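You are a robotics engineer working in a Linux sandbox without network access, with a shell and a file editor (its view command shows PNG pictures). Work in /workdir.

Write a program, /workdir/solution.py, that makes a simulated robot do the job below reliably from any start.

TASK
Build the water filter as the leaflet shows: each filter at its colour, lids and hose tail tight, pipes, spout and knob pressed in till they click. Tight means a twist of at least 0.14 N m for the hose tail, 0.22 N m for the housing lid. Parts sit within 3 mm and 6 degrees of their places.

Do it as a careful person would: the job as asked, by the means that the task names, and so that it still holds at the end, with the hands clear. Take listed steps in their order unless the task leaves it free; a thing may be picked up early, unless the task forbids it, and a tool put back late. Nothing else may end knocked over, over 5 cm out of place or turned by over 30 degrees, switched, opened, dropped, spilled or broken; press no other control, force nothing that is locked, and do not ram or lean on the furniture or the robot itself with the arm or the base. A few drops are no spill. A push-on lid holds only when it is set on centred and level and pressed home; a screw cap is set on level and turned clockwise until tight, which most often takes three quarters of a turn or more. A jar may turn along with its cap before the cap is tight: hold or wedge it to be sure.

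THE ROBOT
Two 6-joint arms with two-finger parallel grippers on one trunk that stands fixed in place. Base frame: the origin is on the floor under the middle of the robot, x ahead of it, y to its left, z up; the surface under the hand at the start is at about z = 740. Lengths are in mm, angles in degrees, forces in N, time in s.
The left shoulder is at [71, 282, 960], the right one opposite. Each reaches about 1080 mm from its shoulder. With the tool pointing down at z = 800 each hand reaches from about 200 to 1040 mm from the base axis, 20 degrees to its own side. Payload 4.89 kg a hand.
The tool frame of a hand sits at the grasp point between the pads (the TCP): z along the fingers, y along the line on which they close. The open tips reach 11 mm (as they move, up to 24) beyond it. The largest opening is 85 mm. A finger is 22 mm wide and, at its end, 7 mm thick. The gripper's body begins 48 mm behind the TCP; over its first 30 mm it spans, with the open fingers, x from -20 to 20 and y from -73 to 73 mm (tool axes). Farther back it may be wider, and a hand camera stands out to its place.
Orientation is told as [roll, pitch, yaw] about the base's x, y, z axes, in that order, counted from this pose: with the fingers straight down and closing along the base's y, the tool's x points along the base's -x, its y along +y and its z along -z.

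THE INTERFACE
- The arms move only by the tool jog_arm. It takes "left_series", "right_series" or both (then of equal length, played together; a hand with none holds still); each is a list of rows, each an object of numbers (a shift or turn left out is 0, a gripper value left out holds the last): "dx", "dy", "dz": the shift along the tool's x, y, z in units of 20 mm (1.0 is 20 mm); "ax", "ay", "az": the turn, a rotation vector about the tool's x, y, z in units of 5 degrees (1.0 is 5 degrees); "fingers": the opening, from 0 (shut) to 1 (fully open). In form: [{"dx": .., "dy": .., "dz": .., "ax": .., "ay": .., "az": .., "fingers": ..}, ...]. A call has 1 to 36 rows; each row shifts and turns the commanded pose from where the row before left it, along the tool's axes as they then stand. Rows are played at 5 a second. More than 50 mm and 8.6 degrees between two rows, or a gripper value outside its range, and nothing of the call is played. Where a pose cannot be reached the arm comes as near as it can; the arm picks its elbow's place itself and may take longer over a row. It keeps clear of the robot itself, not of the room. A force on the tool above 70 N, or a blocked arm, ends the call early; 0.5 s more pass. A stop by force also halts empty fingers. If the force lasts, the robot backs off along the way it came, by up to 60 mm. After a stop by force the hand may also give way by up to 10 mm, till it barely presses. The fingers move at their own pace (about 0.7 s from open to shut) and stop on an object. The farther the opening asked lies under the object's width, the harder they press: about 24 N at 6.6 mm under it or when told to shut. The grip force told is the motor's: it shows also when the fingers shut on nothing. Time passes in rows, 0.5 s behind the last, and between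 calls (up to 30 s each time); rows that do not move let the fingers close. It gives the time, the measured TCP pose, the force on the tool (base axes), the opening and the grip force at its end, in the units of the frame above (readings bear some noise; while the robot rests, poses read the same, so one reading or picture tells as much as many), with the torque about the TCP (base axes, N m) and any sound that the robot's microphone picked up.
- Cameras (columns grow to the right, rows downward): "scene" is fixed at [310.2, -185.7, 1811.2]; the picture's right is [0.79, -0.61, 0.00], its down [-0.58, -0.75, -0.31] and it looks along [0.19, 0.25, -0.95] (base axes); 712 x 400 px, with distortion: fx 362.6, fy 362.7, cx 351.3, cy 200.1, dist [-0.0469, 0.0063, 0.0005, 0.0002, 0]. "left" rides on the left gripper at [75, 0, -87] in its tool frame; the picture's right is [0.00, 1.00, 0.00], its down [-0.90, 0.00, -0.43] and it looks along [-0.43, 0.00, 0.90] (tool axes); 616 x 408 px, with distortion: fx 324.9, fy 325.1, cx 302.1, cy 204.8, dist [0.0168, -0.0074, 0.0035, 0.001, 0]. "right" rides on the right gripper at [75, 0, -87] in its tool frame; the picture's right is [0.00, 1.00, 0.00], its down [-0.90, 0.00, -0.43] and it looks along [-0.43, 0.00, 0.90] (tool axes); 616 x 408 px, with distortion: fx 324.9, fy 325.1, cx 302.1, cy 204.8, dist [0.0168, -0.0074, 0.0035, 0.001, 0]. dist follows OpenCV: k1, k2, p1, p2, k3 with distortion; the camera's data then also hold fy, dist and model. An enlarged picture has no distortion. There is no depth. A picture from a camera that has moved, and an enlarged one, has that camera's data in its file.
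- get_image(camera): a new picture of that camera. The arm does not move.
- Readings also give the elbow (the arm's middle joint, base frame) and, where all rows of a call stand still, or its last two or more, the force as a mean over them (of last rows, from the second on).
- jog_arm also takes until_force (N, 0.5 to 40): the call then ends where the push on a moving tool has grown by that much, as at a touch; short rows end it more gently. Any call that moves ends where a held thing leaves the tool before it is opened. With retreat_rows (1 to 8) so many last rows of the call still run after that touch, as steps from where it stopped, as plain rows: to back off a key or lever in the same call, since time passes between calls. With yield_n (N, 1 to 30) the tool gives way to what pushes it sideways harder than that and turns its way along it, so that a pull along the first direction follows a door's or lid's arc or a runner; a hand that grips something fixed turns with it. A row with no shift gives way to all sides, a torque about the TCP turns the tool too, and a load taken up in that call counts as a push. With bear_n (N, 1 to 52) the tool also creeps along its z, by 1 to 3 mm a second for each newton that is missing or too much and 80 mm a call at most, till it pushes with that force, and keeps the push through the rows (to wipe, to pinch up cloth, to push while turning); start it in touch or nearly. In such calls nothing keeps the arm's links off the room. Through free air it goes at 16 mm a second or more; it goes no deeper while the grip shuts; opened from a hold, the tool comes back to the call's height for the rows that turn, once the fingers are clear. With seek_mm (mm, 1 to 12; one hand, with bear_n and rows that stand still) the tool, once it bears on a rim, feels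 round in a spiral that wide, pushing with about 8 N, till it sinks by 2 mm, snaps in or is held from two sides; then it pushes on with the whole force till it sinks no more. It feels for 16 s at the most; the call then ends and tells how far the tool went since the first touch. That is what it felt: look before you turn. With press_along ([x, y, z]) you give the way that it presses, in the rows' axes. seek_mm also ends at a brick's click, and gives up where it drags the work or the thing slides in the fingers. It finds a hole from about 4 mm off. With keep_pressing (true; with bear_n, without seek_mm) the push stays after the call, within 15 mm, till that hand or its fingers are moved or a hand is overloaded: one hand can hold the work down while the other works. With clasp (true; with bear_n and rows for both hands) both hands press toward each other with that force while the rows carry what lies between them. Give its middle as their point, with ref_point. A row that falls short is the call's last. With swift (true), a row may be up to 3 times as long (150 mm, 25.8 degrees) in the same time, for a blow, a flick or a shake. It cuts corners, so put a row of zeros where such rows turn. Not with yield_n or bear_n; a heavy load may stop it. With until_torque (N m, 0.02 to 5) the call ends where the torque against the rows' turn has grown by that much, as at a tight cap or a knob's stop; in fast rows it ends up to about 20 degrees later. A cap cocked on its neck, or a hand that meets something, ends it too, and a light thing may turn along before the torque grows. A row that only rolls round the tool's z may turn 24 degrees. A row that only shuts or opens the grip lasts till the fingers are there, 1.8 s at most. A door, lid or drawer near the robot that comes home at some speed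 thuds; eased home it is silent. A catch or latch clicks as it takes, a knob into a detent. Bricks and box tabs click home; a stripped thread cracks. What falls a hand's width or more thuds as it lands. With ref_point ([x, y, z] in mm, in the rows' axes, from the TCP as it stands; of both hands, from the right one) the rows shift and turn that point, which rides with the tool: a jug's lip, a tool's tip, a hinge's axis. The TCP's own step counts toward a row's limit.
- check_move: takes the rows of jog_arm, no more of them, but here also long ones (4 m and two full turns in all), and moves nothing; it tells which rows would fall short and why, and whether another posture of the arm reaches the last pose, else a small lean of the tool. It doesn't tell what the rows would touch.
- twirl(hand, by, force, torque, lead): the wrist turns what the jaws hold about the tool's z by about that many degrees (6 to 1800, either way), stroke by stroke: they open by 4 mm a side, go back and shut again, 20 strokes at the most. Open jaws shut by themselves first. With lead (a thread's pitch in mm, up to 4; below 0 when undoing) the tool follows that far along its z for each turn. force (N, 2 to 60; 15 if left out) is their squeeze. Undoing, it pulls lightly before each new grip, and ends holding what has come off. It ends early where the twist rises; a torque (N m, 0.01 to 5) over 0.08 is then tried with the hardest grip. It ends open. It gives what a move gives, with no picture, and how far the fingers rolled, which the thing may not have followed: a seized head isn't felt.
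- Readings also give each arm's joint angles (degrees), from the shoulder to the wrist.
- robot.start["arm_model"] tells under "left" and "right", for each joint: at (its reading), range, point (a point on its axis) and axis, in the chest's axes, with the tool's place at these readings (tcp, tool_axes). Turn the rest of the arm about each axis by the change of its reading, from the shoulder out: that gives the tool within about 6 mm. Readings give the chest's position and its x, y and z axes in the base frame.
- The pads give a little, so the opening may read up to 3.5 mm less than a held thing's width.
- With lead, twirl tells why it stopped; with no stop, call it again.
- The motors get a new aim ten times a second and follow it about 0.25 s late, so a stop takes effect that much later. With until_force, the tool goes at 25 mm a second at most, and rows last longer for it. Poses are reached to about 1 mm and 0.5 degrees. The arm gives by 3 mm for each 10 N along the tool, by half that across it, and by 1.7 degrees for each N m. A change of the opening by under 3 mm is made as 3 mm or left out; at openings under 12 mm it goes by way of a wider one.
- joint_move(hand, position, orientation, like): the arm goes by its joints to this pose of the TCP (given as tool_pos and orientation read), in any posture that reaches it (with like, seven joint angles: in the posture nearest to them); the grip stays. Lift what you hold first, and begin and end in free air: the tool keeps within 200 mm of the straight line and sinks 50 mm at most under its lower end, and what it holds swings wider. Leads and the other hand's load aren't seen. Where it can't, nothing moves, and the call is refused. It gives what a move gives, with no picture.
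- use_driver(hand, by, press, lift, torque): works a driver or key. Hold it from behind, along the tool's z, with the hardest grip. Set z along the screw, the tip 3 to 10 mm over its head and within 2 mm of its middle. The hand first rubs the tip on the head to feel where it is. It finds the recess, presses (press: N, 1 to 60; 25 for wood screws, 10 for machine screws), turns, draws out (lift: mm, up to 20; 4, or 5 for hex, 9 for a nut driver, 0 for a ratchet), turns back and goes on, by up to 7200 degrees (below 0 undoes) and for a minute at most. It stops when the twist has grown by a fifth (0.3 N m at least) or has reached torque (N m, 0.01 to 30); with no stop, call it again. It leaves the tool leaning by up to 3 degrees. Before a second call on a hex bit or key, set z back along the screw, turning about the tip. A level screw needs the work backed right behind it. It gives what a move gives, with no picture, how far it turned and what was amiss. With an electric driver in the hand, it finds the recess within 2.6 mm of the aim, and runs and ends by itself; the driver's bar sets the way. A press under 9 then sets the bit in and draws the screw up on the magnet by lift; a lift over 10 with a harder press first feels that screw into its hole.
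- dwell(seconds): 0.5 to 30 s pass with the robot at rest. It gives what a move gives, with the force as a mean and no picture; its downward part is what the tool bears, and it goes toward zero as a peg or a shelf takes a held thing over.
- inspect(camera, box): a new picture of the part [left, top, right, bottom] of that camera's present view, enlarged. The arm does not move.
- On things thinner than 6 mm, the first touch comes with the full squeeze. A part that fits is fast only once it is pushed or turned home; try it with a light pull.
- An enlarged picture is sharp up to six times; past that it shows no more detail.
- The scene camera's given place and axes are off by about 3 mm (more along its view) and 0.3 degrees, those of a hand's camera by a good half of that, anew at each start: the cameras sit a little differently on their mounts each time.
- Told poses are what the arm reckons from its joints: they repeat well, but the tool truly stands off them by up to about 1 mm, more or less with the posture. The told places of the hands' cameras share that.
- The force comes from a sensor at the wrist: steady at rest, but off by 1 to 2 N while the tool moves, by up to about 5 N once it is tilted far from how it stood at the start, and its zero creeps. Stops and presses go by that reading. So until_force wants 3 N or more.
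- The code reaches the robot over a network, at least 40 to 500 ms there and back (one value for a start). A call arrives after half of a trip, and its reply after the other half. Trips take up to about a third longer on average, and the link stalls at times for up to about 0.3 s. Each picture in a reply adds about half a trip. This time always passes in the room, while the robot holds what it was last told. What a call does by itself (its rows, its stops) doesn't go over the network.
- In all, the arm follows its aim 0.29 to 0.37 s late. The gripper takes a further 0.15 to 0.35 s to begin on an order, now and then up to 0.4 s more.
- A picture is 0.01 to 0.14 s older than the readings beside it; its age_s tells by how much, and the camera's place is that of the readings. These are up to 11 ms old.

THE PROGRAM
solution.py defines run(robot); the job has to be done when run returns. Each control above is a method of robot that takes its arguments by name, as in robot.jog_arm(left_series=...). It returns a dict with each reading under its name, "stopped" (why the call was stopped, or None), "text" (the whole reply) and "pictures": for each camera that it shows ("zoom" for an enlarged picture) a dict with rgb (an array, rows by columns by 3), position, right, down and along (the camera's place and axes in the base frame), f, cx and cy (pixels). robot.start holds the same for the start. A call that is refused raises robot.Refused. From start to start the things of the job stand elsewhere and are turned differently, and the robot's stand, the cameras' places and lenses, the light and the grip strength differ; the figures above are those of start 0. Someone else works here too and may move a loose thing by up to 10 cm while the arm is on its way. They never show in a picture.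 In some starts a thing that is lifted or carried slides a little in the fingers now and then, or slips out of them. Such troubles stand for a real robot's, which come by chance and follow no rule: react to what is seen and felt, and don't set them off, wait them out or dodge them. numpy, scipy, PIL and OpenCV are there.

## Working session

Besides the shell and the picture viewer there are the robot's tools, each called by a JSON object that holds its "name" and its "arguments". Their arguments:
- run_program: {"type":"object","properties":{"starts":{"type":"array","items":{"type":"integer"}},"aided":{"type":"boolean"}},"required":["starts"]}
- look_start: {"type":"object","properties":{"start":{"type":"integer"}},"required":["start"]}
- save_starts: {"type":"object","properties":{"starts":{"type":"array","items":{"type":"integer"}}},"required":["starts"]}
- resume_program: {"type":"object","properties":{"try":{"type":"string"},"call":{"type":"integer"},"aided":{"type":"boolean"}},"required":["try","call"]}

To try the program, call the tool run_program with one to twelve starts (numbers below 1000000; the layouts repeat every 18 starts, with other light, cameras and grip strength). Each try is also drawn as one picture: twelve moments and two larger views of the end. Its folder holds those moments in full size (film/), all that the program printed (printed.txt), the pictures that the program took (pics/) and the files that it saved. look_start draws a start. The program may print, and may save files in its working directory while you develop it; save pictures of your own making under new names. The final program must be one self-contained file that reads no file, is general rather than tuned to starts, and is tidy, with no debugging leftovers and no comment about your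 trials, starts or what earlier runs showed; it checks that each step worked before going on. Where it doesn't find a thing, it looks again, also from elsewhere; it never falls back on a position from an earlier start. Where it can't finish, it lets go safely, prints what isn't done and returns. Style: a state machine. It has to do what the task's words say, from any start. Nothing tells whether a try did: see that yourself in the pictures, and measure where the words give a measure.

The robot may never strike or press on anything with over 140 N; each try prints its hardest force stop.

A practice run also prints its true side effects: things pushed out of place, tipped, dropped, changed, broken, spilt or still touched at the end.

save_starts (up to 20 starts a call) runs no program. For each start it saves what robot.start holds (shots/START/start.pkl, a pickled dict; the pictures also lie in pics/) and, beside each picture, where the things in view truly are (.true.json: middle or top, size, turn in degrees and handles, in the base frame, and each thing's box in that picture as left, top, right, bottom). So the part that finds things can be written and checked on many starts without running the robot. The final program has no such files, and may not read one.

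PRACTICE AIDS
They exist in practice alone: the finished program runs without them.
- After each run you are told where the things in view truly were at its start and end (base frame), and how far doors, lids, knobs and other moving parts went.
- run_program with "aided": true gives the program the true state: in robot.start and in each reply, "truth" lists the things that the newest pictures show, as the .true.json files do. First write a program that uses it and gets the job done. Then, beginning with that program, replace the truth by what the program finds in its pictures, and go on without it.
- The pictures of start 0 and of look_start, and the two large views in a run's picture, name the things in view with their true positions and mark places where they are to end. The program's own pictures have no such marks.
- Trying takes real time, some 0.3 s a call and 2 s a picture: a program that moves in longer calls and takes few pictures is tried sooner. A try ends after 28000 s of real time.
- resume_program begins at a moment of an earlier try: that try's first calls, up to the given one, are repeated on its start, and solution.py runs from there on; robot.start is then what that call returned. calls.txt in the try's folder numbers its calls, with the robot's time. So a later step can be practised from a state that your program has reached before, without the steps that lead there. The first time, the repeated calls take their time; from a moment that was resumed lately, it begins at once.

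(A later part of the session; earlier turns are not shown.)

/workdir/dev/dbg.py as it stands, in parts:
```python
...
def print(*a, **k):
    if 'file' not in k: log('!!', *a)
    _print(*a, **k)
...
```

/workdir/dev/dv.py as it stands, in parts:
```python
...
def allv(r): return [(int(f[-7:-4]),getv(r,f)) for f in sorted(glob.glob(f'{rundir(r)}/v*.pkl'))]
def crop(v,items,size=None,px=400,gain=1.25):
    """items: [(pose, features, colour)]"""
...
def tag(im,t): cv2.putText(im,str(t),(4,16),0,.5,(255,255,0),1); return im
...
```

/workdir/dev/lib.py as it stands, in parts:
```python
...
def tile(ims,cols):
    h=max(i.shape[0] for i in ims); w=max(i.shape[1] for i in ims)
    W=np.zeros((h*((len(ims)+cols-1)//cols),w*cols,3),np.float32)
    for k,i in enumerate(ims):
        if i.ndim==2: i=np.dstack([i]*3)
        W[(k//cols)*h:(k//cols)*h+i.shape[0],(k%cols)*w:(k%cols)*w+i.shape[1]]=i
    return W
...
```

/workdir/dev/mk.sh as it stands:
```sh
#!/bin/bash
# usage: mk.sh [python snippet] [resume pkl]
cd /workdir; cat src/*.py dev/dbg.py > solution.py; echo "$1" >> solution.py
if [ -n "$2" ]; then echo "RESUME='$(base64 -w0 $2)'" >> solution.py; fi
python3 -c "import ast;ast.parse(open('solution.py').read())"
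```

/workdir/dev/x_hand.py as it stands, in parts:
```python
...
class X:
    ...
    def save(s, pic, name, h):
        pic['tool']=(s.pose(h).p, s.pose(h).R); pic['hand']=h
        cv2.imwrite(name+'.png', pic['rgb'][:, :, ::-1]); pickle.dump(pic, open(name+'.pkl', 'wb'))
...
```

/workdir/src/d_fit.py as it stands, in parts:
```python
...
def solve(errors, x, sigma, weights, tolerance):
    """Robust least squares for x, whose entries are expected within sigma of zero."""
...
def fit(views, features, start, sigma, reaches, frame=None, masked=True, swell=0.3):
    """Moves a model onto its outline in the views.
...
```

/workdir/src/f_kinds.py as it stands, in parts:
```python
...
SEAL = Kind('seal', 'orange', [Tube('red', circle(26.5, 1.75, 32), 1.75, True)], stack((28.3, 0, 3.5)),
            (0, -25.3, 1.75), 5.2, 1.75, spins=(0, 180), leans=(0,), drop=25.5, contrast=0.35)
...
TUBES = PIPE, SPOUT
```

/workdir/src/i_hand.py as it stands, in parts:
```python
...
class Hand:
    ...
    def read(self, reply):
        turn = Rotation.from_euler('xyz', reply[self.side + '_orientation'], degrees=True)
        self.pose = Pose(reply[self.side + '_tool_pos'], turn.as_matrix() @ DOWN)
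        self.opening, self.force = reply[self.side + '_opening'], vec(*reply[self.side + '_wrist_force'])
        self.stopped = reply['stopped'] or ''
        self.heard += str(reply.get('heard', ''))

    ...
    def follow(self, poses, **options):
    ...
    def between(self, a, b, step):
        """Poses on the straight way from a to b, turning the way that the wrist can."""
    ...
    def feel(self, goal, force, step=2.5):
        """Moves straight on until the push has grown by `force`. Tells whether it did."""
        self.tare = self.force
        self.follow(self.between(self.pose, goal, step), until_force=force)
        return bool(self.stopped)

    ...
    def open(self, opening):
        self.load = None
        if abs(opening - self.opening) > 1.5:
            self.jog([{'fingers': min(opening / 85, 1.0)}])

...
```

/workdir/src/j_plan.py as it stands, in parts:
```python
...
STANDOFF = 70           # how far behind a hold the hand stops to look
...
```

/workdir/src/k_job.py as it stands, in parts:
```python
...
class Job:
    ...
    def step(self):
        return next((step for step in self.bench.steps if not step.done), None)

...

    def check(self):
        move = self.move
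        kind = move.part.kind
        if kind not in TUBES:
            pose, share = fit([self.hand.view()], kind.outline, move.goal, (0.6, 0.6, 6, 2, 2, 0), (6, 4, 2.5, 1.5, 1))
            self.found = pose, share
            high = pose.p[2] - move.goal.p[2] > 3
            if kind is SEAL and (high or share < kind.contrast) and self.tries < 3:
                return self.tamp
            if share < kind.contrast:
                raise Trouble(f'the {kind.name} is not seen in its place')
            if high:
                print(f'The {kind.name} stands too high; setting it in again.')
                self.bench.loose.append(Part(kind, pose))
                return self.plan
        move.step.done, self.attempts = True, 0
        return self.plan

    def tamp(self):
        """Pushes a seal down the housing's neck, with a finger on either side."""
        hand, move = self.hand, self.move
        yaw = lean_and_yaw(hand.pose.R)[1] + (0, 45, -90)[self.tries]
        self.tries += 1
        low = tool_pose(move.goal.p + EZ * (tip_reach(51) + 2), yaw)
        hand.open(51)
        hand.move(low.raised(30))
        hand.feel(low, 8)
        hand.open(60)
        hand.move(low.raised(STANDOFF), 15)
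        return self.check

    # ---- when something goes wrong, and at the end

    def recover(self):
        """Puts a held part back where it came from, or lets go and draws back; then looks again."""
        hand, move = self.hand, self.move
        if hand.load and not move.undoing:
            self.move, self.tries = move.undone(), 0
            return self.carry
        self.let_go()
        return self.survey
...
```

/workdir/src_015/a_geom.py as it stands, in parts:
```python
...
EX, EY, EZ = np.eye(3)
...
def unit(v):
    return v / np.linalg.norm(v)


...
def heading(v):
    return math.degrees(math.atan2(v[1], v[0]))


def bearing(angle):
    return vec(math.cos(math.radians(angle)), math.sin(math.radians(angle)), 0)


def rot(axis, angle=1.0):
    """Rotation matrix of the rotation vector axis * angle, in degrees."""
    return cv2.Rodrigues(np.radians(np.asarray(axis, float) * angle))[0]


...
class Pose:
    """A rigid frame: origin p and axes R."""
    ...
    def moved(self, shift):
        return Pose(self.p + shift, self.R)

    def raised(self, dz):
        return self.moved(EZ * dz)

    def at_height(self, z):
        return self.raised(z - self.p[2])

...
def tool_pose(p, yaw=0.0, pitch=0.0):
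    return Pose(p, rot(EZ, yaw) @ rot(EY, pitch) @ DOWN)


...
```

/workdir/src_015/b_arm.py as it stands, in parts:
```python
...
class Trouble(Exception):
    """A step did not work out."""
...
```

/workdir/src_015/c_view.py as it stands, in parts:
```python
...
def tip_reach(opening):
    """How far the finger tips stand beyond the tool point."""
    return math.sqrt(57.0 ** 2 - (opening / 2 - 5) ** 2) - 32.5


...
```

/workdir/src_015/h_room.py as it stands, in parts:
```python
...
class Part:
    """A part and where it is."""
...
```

```bash
cd /workdir; for r in runs/017_start243 runs/017_start250 runs/017_start237; do echo == $r; grep -A8 "TAMP" $r/log.txt | grep -E "until_force|check" | cut -c1-200 | head -8; done; cat > dev/p9.py <<'E'
exec(open('/workdir/dev/dv.py').read())
ims=[]
for r in ['017_start243','017_start245','017_start250','017_start237']:
    k=0
    for n,v in allv(r):
        m=v.job.move
        if v.state=='check' and m.part.kind is SEAL and k<5:
            k+=1; t=min([t for t in v.truth if t['name']=='housing seal'],key=lambda t:np.linalg.norm(m.goal.p-t['centre']))
            ims.append(tag(crop(v,[(m.goal.raised(8),SEAL.outline,None)],px=300),f"{n} z{t['centre'][2]:.0f} t{t['tilt']}"))
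save(tile(ims,5))
E
python3 dev/p9.py
```

```text
== runs/017_start243
  205 t449.6 l 13 {'until_force': 8} [729.3, 105.4, 874.5] [0.2, -0.2, -15.0] F [-0.2, 0.0, 3.5] M [-0.07, 0.06, -0.01] op 51.3 0.6  
    check 0.38 [0.1, -0.1, 7.1] 0.5 err [-0.1, 1.2, -0.9] tilt 0.5/17 | goal err [-0.2, 1.3, -8.0] tilt 0.0/17
  211 t459.1 l 12 {'until_force': 8} [729.9, 105.6, 882.4] [0.0, -0.1, 30.1] F [-0.4, 0.5, 0.7] M [0.02, 0.0, 0.0] op 51.3 1.1 row 11: TOUCH {'stopped in row 11 (left hand)': "the force on the tool ch
    check 0.76 [-0.3, -0.6, 8.1] 3.1 err [-0.6, -0.4, 0.2] tilt 3.1/15 | goal err [-0.2, 0.3, -8.0] tilt 0.0/15
  217 t469.9 l 12 {'until_force': 8} [729.8, 105.8, 874.2] [-0.1, -0.1, -59.6] F [-0.1, 0.4, 4.4] M [-0.01, 0.12, -0.02] op 51.6 0.7  
  239 t504.8 l 12 {'until_force': 8} [730.7, 105.3, 880.1] [0.1, -0.1, -14.8] F [0.7, -0.6, 2.0] M [0.01, 0.09, 0.0] op 51.3 1.7 row 12: TOUCH {'stopped in row 12 (left hand)': "the force on the tool 
    check 0.54 [-0.1, -0.5, 9.5] 1.0 err [0.3, 1.3, -0.5] tilt 1.0/15 | goal err [-0.6, 0.8, -7.0] tilt 0.0/15
  245 t514.3 l 12 {'until_force': 8} [730.4, 106.0, 884.0] [0.0, -0.2, 30.3] F [-0.3, 0.3, 1.1] M [0.02, -0.02, 0.01] op 50.5 0.4 row 11: TOUCH {'stopped in row 11 (left hand)': "the force on the tool
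== runs/017_start250
  283 t602.6 r 13 {'until_force': 8} [631.4, 54.4, 874.0] [-0.1, -0.1, 29.8] F [0.1, 0.2, 3.4] M [-0.12, -0.05, 0.02] op 51.1 0.4  
    check 0.37 [0.2, -0.0, 9.8] 0.7 err [-1.5, 1.6, 0.7] tilt 0.7/19 | goal err [-1.6, 1.6, -9.1] tilt 0.0/19
  289 t612.8 r 12 {'until_force': 8} [631.3, 54.6, 876.5] [-0.4, -0.1, 74.8] F [0.3, 0.5, 8.3] M [-0.03, -0.22, 0.0] op 52.6 2.6  
    check 0.39 [0.3, -0.0, 9.3] 0.8 err [-1.3, 0.5, 1.2] tilt 0.8/18 | goal err [-1.6, 0.6, -8.1] tilt 0.0/18
  295 t624.5 r 12 {'until_force': 8} [630.7, 54.4, 878.8] [-0.2, -0.2, -15.2] F [0.7, 0.2, 0.2] M [-0.05, 0.07, 0.0] op 51.1 0.3 row 12: TOUCH {'stopped in row 12 (right hand)': "the force on the tool
  317 t660.0 r 13 {'until_force': 8} [631.2, 54.0, 877.6] [-0.4, -0.1, 30.0] F [0.1, 0.5, 3.2] M [-0.14, 0.0, 0.0] op 51.1 0.3 row 13: TOUCH {'stopped in row 13 (right hand)': "the force on the tool c
    check 0.39 [0.2, -0.1, 8.5] 0.6 err [-1.1, 0.5, 0.4] tilt 0.6/17 | goal err [-1.2, 0.6, -8.1] tilt 0.0/17
  323 t670.5 r 13 {'until_force': 8} [631.4, 55.0, 877.8] [-0.1, -0.1, 74.9] F [-0.3, 0.1, 3.5] M [0.05, -0.12, 0.03] op 51.1 0.2 row 13: TOUCH {'stopped in row 13 (right hand)': "the force on the too
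== runs/017_start237
  191 t471.2 l 13 {'until_force': 8} [580.2, 6.1, 880.8] [0.0, -0.1, -29.8] F [0.3, -0.1, -0.3] M [0.0, 0.04, 0.0] op 50.7  row 13: TOUCH {'stopped in row 13 (left hand)': "the force on the tool chang
    check 0.66 [-0.6, 0.3, -0.2] 0.9 err [-0.7, -0.1, -0.5] tilt 0.9/0 | goal err [-0.1, -0.4, -0.3] tilt 0.0/0
  213 t515.0 l 13 {'until_force': 8} [580.6, -79.1, 885.1] [0.1, 0.2, -29.9] F [0.0, 0.3, -0.3] M [-0.04, 0.0, 0.0] op 50.7 0.2 row 12: TOUCH {'stopped in row 12 (left hand)': "the force on the tool c
    check 0.33 [0.1, -0.0, 8.3] 0.9 err [-0.8, 1.3, 1.0] tilt 0.9/16 | goal err [-0.8, 1.3, -7.2] tilt 0.0/16
  219 t526.2 l 12 {'until_force': 8} [579.9, -80.0, 874.0] [0.1, 0.0, 15.1] F [-0.5, 0.2, 3.3] M [-0.07, -0.02, 0.0] op 51.1 0.9  
    check 0.66 [-0.4, -0.7, -0.3] 0.8 err [-0.3, -0.4, -0.5] tilt 0.8/0 | goal err [0.2, 0.3, -0.2] tilt 0.0/0
  242 t569.0 r 13 {'until_force': 8} [580.6, -164.3, 873.6] [0.0, 0.1, 15.5] F [-0.6, 1.2, 3.6] M [-0.19, -0.02, 0.02] op 50.7   
    check 0.67 [-0.5, 0.2, 0.1] 0.8 err [-0.2, 0.0, -0.2] tilt 0.8/0 | goal err [0.3, -0.2, -0.3] tilt 0.0/0
```

View /workdir/dev/v.png

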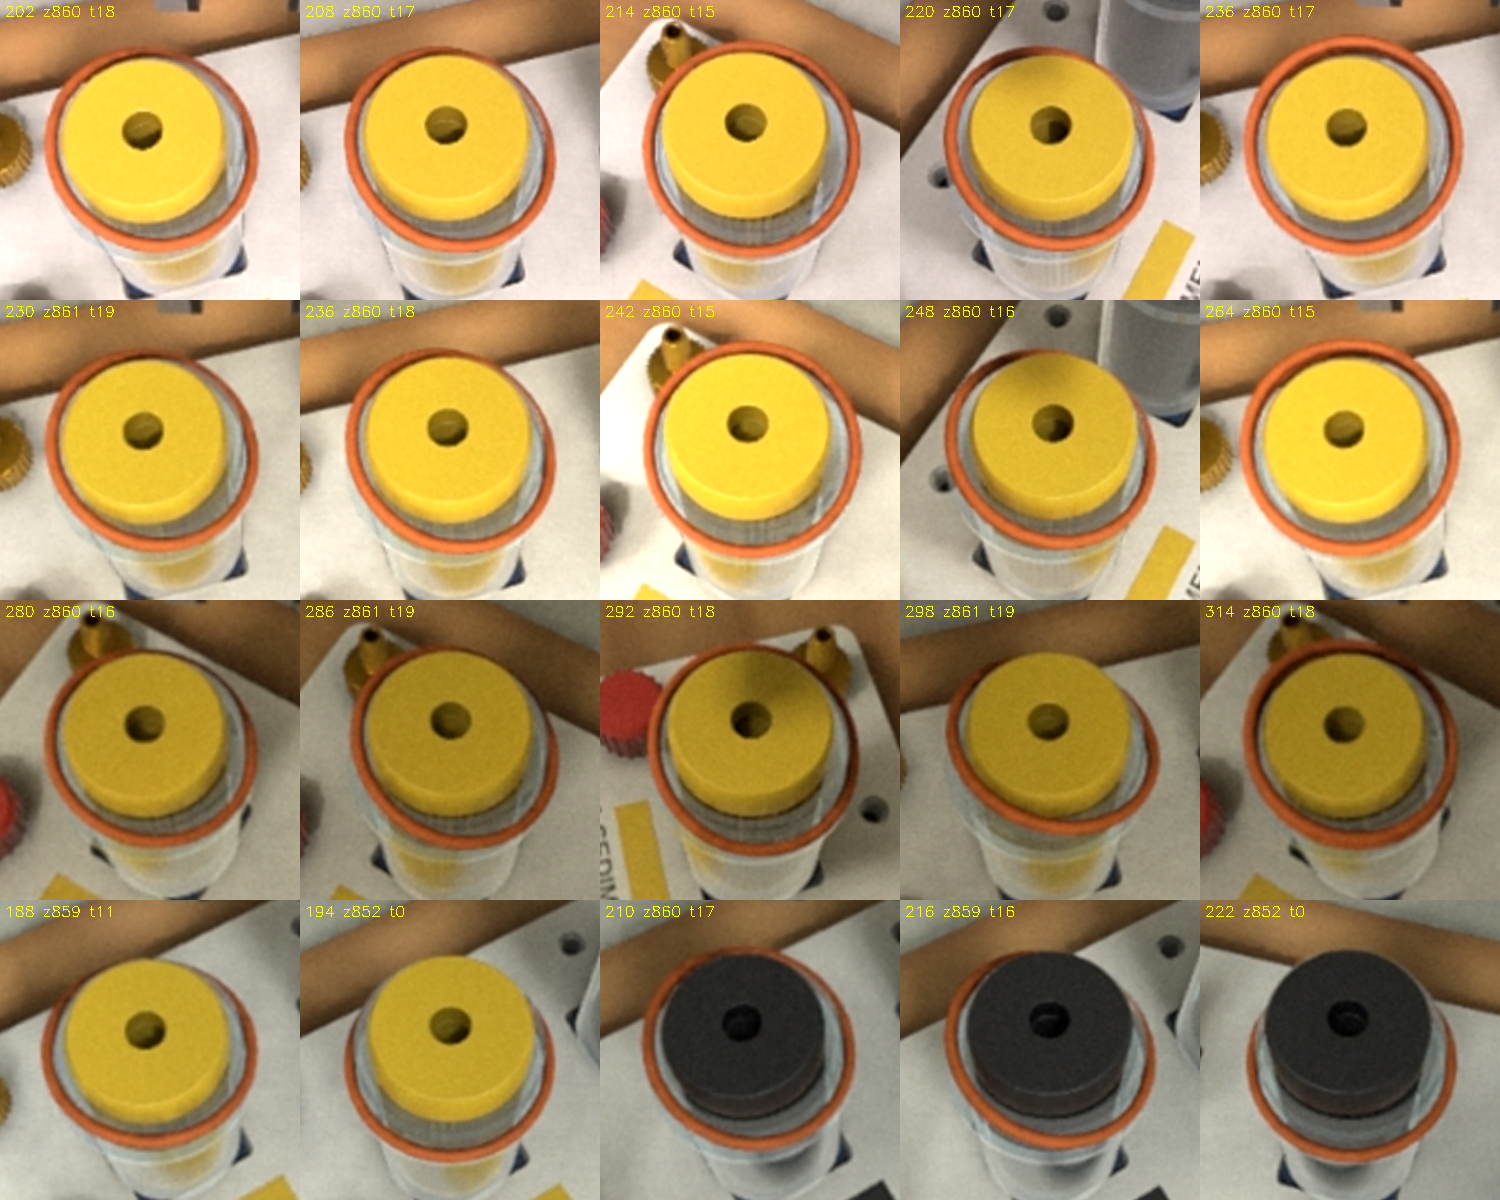

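```bash
cd /workdir; python3 - <<'E'
f='src/k_job.py'
s=open(f).read()
a=s.index('    def check(self)'); b=s.index('    # ---- when something goes wrong')
s=s[:a]+'''    def check(self):
        move = self.move
        kind = move.part.kind
        if kind not in TUBES:
            view, guesses = self.hand.view(), [move.goal]
            if kind is SEAL:
                guesses += [Pose(move.goal.p + 7 * EZ, rot(bearing(a), 16) @ move.goal.R) for a in range(0, 360, 60)]
            sigma = (1, 1, 3, 5, 5, 0) if kind is SEAL else (0.6, 0.6, 6, 2, 2, 0)
            self.found = max((fit([view], kind.outline, guess, sigma, (5, 4, 2.5, 1.5, 1)) for guess in guesses),
                             key=lambda found: found[1])
            pose, share = self.found
            if share < kind.contrast:
                raise Trouble(f'the {kind.name} is not seen in its place')
            if pose.p[2] - move.goal.p[2] > 3:
                if kind is not SEAL:
                    print(f'The {kind.name} stands too high; setting it in again.')
                    self.bench.loose.append(Part(kind, pose))
                    return self.plan
                if self.tries < 5:
                    return self.tamp
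        move.step.done, self.attempts = True, 0
        return self.plan

    def tamp(self):
        """Wipes the high side of a seal off the housing's rim with one finger, and pushes it down the neck."""
        hand, move = self.hand, self.move
        self.tries += 1
        out = -unit(self.found[0].z * (1, 1, 0))
        tools = [tool_pose(move.goal.p + EZ * (tip_reach(54) + 24) - 5 * out, heading(out) + turn) for turn in (90, -90)]
        above = min(filter(hand.arm.solve, tools), key=lambda tool: abs(hand.arm.solve(tool)[0]))
        hand.open(54)
        hand.move(above.raised(12))
        hand.feel(above.raised(-22), 4, 2)
        hand.follow(hand.between(hand.pose, hand.pose.moved(3.5 * out), 0.5), bear_n=5)
        hand.feel(hand.pose.at_height(above.p[2] - 22), 8)
        hand.open(60)
        hand.move(above.raised(STANDOFF - 22), 15)
        return self.check

'''+s[b:]
open(f,'w').write(s)
E
ls runs/017_start243/s20[0-3]*; dev/mk.sh "STOP=lambda job,nxt: job.now=='check' and (nxt==job.plan) and job.bench.steps[11].done" runs/017_start243/s201_check.pkl; grep -n "^ *20[012]" runs/017_start243/calls.txt | cut -c1-200
```

```text
runs/017_start243/s201_check.pkl
runs/017_start243/s202_tamp.pkl
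200:200 441.4 s jog_arm
201:201 443.1 s jog_arm
202:202 443.2 s get_image
```

```bash
cd /workdir; ls; wc -l src/*.py; cat dev/mk.sh
```

```text
dev
pics
runs
shots
solution.py
src
src_015
start0
  111 src/a_geom.py
   47 src/b_arm.py
   92 src/c_view.py
  221 src/d_fit.py
   56 src/e_base.py
  108 src/f_kinds.py
  196 src/g_spot.py
   81 src/h_room.py
  143 src/i_hand.py
  231 src/j_plan.py
  342 src/k_job.py
 1628 total
#!/bin/bash
# usage: mk.sh [python snippet] [resume pkl]
cd /workdir; cat src/*.py dev/dbg.py > solution.py; echo "$1" >> solution.py
if [ -n "$2" ]; then echo "RESUME='$(base64 -w0 $2)'" >> solution.py; fi
python3 -c "import ast;ast.parse(open('solution.py').read())"
```

```bash
cd /workdir; cat src/k_job.py
```

```text
# ---------------------------------------------------------------- the job

SEARCH_POSES = [(0, (505, 0, 1143)), (0, (600, 200, 1143)), (1, (505, -200, 1143)), (1, (400, 0, 1143))]
LOOKOUTS = [(0, 0, 60), (0, -165, 150), (0, 20, 400), (0, -165, 430), (1, -165, -130), (1, -40, -300), (1, -165, -370)]
LOOKOUT_HEIGHT = 316
PATIENCE = 16           # moves and troubles that one step may take


def distance(a, b):
    return np.linalg.norm(a.p - b.p)


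def angle_between(a, b):
    return np.linalg.norm(swing(a.z, b.z))


class Job:
    """The state machine. Each state is a method that returns the next state."""

    def __init__(self, robot):
        self.robot = robot
        self.hands = [Hand(robot, 'left'), Hand(robot, 'right')]
        self.bench = Bench(self.hands)
        self.hand, self.move = self.hands[0], None
        self.surveys, self.attempts, self.tries = 0, 0, 0
        self.doubted, self.finished = None, False

    def run(self):
        state = self.find_base
        while state:
            state = self.advance(state)

    def advance(self, state):
        try:
            following = state()
        except (Trouble, self.robot.Refused) as trouble:
            print(f'Trouble: {trouble}.')
            self.attempts += 1
            following = self.recover
        if self.finished:
            return None
        return self.finish if self.attempts > PATIENCE else following

    @property
    def step(self):
        return next((step for step in self.bench.steps if not step.done), None)

    def use(self, hand):
        """Sends the other hand home."""
        for other in self.hands:
            if other is not hand:
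                self.park(other)
        self.hand = hand
        return hand

    def park(self, hand):
        if distance(hand.pose, hand.home) > 10:
            hand.travel(self.bench.room(hand), hand.home)

    # ---- looking

    def find_base(self):
        for hand in self.hands:
            hand.open(85)
            hand.move(hand.pose.at_height(max(hand.pose.p[2], 1080)), 46)
        for index, point in SEARCH_POSES:
            hand, other = self.hands[index], self.hands[1 - index]
            other.move(other.home, 46)
            hand.move(tool_pose(point), 46)
            picture = hand.picture()
            hand.mount = find_mount([picture, self.robot.start['pictures'][hand.side]])[0]
            view = hand.view(picture)
            base, share = spot_base(view, 774)
            if share > 0.7:
                self.bench.base, hand.white = base, base_white(view, base)
                self.bench.steps = leaflet_steps(read_labels(hand.view(picture), base))
                return self.survey
        print('The base of the filter was not found.')
        return self.finish

    def survey(self):
        bench, shots = self.bench, []
        shift = 35 * bearing(140 * self.surveys) * (self.surveys > 0)
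        for index, x, y in LOOKOUTS:
            hand, goal = self.hands[index], tool_pose(bench.base(vec(x, y, LOOKOUT_HEIGHT) + shift))
            if hand.arm.solve(goal):
                self.use(hand).open(85)
                hand.travel(bench.room(hand), goal)
                shots.append((hand, hand.picture(), hand.pose))
        if not self.surveys:
            for hand in self.hands:
                own = [shot[1:] for shot in shots if shot[0] is hand]
                hand.mount = find_mount([picture for picture, _ in own])[0]
            hand.white = base_white(hand.view(*own[0]), bench.base)
        self.surveys += 1
        seated = [body for part in bench.parts(bench.loose) for body in part.bodies]
        views = [hand.view(picture, tool).without(seated) for hand, picture, tool in shots]
        base, share = fit(views, BASE_OUTLINE, bench.base, (5, 5, 3, 0, 0, 2), (5, 3, 2, 1.5))
        if share > 0.5:
            bench.base = base
        bench.loose = find_parts(views, bench.base, [step.kind for step in bench.steps if not step.done])
        return self.plan

    def gauge(self, view):
        """Measures how the held part sits in the fingers."""
        hand = self.hand
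        kind, held = hand.load.kind, hand.held
        pads = hand.pose((0, 0, tip_reach(hand.width) - 6))
        if kind in TUBES:
            pose, share = fit([view], kind.in_hand, held.pose, (0.5, 0.3, 2.5, 0.4, 2, 0), (9, 6, 4, 2.5, 1.5, 1),
                              Pose(pads, held.pose.R), masked=False, swell=0)
        else:
            sigma = (2, 2, 2, 5, 5, 0) if kind is SEAL else (0.5, 0.2, 3, 0.3, 0.02 * kind.size, 0.3)
            pose, share = fit([view], kind.in_hand, held.pose, sigma, (6, 4, 2.5, 1.5, 1), Pose(pads, hand.pose.R))
        if share > 0.4:
            hand.load = Part(kind, hand.pose.inv() * pose)
        return share

    def find_seat(self, view):
        """Measures the base afresh, with the camera that also sees the held part."""
        bench, goal = self.bench, self.move.goal
        view = view.without([body for part in bench.parts() + [self.hand.held] for body in part.bodies])
        frame = Pose((*goal.p[:2], bench.base.p[2]))
        base, share = fit([view], BASE_OUTLINE, bench.base, (2, 2, 0.3, 0, 0, 0.5), (4, 2.5, 1.5, 1), frame)
        if share > 0.4:
            self.move.goal, bench.base = base * bench.base.inv() * goal, base
        return share

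    # ---- taking a part

    def plan(self):
        if not self.step:
            return self.finish
        self.attempts += 1
        self.move, self.tries = self.bench.next_move(self.step), 0
        if not self.move:
            raise Trouble(f'no {self.step.kind.name} is in sight and in reach')
        return self.approach

    def approach(self):
        move, bench = self.move, self.bench
        hand, part = self.use(move.hand), move.part
        hand.open(move.opening)
        hand.travel(bench.room(hand), (part.pose * move.grasp).backed(STANDOFF))
        if part.kind in TUBES:
            return self.grasp
        pose, score = sight(hand.view(), bench.base, part)
        if score < 0.7:
            if self.doubted and np.linalg.norm(self.doubted.middle - part.middle) < 6:
                return self.grasp
            self.doubted = part
            raise Trouble(f'the {part.kind.name} is not where it was')
        shift, part.pose = distance(pose, part.pose), pose
        return self.plan if shift > 6 else self.grasp

    def grasp(self):
        hand, move = self.hand, self.move
        kind, tool = move.part.kind, move.part.pose * move.grasp
        self.bench.failed.append((hand, tool))
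        hand.move(tool.backed(STANDOFF - 15))
        if hand.feel(tool.backed(5 if kind is SEAL else 0), 6, 5):
            raise Trouble(f'the fingers met something on their way to the {kind.name}')
        if kind is SEAL:
            hand.feel(tool.raised(-3), 4, 1.5)
        hand.shut()
        if not max(move.width - 5, move.width / 2) < hand.opening < move.width + 3:
            raise Trouble(f'the {kind.name} was missed')
        self.bench.failed.pop()
        self.bench.loose.remove(move.part)
        error = hand.pose.inv() * tool
        along_pads = Pose(error.p * (1, 0, 1), rot(rotvec(error.R) * EY))
        hand.load, hand.width = Part(kind, along_pads * move.grasp.inv()), hand.opening
        hand.move(hand.pose.raised(kind.lift), 10)
        if kind not in TUBES:
            self.gauge(hand.view())
        return self.carry

    # ---- putting it in place

    def bring(self, pose):
        """The tool's pose that brings the held part to a pose."""
        return pose * self.hand.load.pose.inv()

    def gap(self):
        return self.hand.held.pose.p[2] - self.move.goal.p[2]

    def carry(self):
        self.hand.travel(self.bench.room(self.hand), self.bring(self.move.lookout))
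        return self.aim

    def aim(self):
        hand, move = self.hand, self.move
        for _ in range(3 if move.step or move.part.kind not in TUBES else 0):
            view = hand.view()
            self.gauge(view)
            if move.step:
                self.find_seat(view)
            if distance(hand.held.pose, move.lookout) < 3:
                break
            hand.move(self.bring(move.lookout), 5)
        if move.lookout.p[2] > move.hover.p[2]:
            hand.move(self.bring(move.hover.at_height(move.lookout.p[2])), 15)
        hand.move(self.bring(move.hover), 12)
        return self.lower

    def lower(self):
        hand, move = self.hand, self.move
        kind = move.part.kind
        hand.heard = ''
        hand.feel(self.bring(move.goal.raised(move.drop or -4)), 5)
        allowed = move.drop + (kind.proud if move.step else 4)
        if self.gap() > allowed and (move.step or kind in TUBES):
            hand.jog(STILL, bear_n=8, seek_mm=4, press_along=(hand.pose.R.T @ -EZ).tolist())
            if self.gap() > allowed:
                return self.retry
        if move.step and kind.clicks:
            return self.press
        if move.step and kind.torque:
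            return self.screw
        return self.release

    def retry(self):
        """Lifts a part that did not go in, to aim it again."""
        hand, move = self.hand, self.move
        hand.move(hand.pose.raised(max(move.lookout.p[2] - hand.held.pose.p[2], 5)), 10)
        self.tries += 1
        if self.tries > 2:
            raise Trouble(f'the {move.part.kind.name} does not go in')
        hand.move(self.bring(move.lookout), 15)
        return self.aim

    def press(self):
        hand = self.hand
        for force in (20, 28, 36):
            if 'snap' in hand.heard or 'click' in hand.heard:
                return self.release
            hand.feel(hand.pose.raised(-3 - 0.65 * force), force, 1.5)
        return self.release if 'snap' in hand.heard or 'click' in hand.heard else self.retry

    def screw(self):
        hand, move = self.hand, self.move
        kind, gap = move.part.kind, self.gap()
        square = Pose(move.goal.p + EZ * gap) * kind.grasp(lean_and_yaw(hand.pose.R)[1], 0)[0]
        if angle_between(hand.pose, square) > 2 or distance(hand.pose, square) > 3:
            hand.open(move.opening)
            hand.move(square, 5)
            hand.shut()
        hand.load = None
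        hand.jog(STILL, bear_n=8)
        hand.jog([{'az': 2.0}] * 12, bear_n=8, until_torque=kind.torque)
        for _ in range(4):
            hand.read(self.robot.twirl(hand=hand.side, by=480, force=25, torque=kind.torque, lead=kind.lead))
            if 'torque asked' in hand.stopped:
                hand.tare = hand.force
                return self.release
        raise Trouble(f'the {kind.name} does not get tight')

    def release(self):
        hand, move = self.hand, self.move
        hand.relax()
        hand.open(move.opening)
        hand.move(hand.pose.backed(STANDOFF), 15)
        if move.step:
            return self.check
        self.bench.loose.append(Part(move.part.kind, move.goal))
        return self.survey if move.undoing else self.plan

    def check(self):
        move = self.move
        kind = move.part.kind
        if kind not in TUBES:
            view, guesses = self.hand.view(), [move.goal]
            if kind is SEAL:
                guesses += [Pose(move.goal.p + 7 * EZ, rot(bearing(a), 16) @ move.goal.R) for a in range(0, 360, 60)]
            sigma = (1, 1, 3, 5, 5, 0) if kind is SEAL else (0.6, 0.6, 6, 2, 2, 0)
            self.found = max((fit([view], kind.outline, guess, sigma, (5, 4, 2.5, 1.5, 1)) for guess in guesses),
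                             key=lambda found: found[1])
            pose, share = self.found
            if share < kind.contrast:
                raise Trouble(f'the {kind.name} is not seen in its place')
            if pose.p[2] - move.goal.p[2] > 3:
                if kind is not SEAL:
                    print(f'The {kind.name} stands too high; setting it in again.')
                    self.bench.loose.append(Part(kind, pose))
                    return self.plan
                if self.tries < 5:
                    return self.tamp
        move.step.done, self.attempts = True, 0
        return self.plan

    def tamp(self):
        """Wipes the high side of a seal off the housing's rim with one finger, and pushes it down the neck."""
        hand, move = self.hand, self.move
        self.tries += 1
        out = -unit(self.found[0].z * (1, 1, 0))
        tools = [tool_pose(move.goal.p + EZ * (tip_reach(54) + 24) - 5 * out, heading(out) + turn) for turn in (90, -90)]
        above = min(filter(hand.arm.solve, tools), key=lambda tool: abs(hand.arm.solve(tool)[0]))
        hand.open(54)
        hand.move(above.raised(12))
        hand.feel(above.raised(-22), 4, 2)
        hand.follow(hand.between(hand.pose, hand.pose.moved(3.5 * out), 0.5), bear_n=5)
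        hand.feel(hand.pose.at_height(above.p[2] - 22), 8)
        hand.open(60)
        hand.move(above.raised(STANDOFF - 22), 15)
        return self.check

    # ---- when something goes wrong, and at the end

    def recover(self):
        """Puts a held part back where it came from, or lets go and draws back; then looks again."""
        hand, move = self.hand, self.move
        if hand.load and not move.undoing:
            self.move, self.tries = move.undone(), 0
            return self.carry
        self.let_go()
        return self.survey

    def let_go(self):
        hand = self.hand
        if hand.load:
            hand.feel(hand.pose.raised(self.bench.base.p[2] + TABLE - hand.held.pose(hand.load.kind.skin)[:, 2].min()), 5, 5)
        hand.open(min(hand.opening + 14, 85))
        if self.bench.base and hand.pose.p[2] < self.bench.base.p[2] + 200:
            hand.move(hand.pose.backed(STANDOFF), 15)

    def finish(self):
        self.finished = True
        if self.step:
            self.let_go()
        for hand in self.hands:
            self.park(hand)
        return None


def run(robot):
    job = Job(robot)
    job.run()
    for step in job.bench.steps:
        if not step.done:
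            print(f'Not done: {step.kind.name}.')
```

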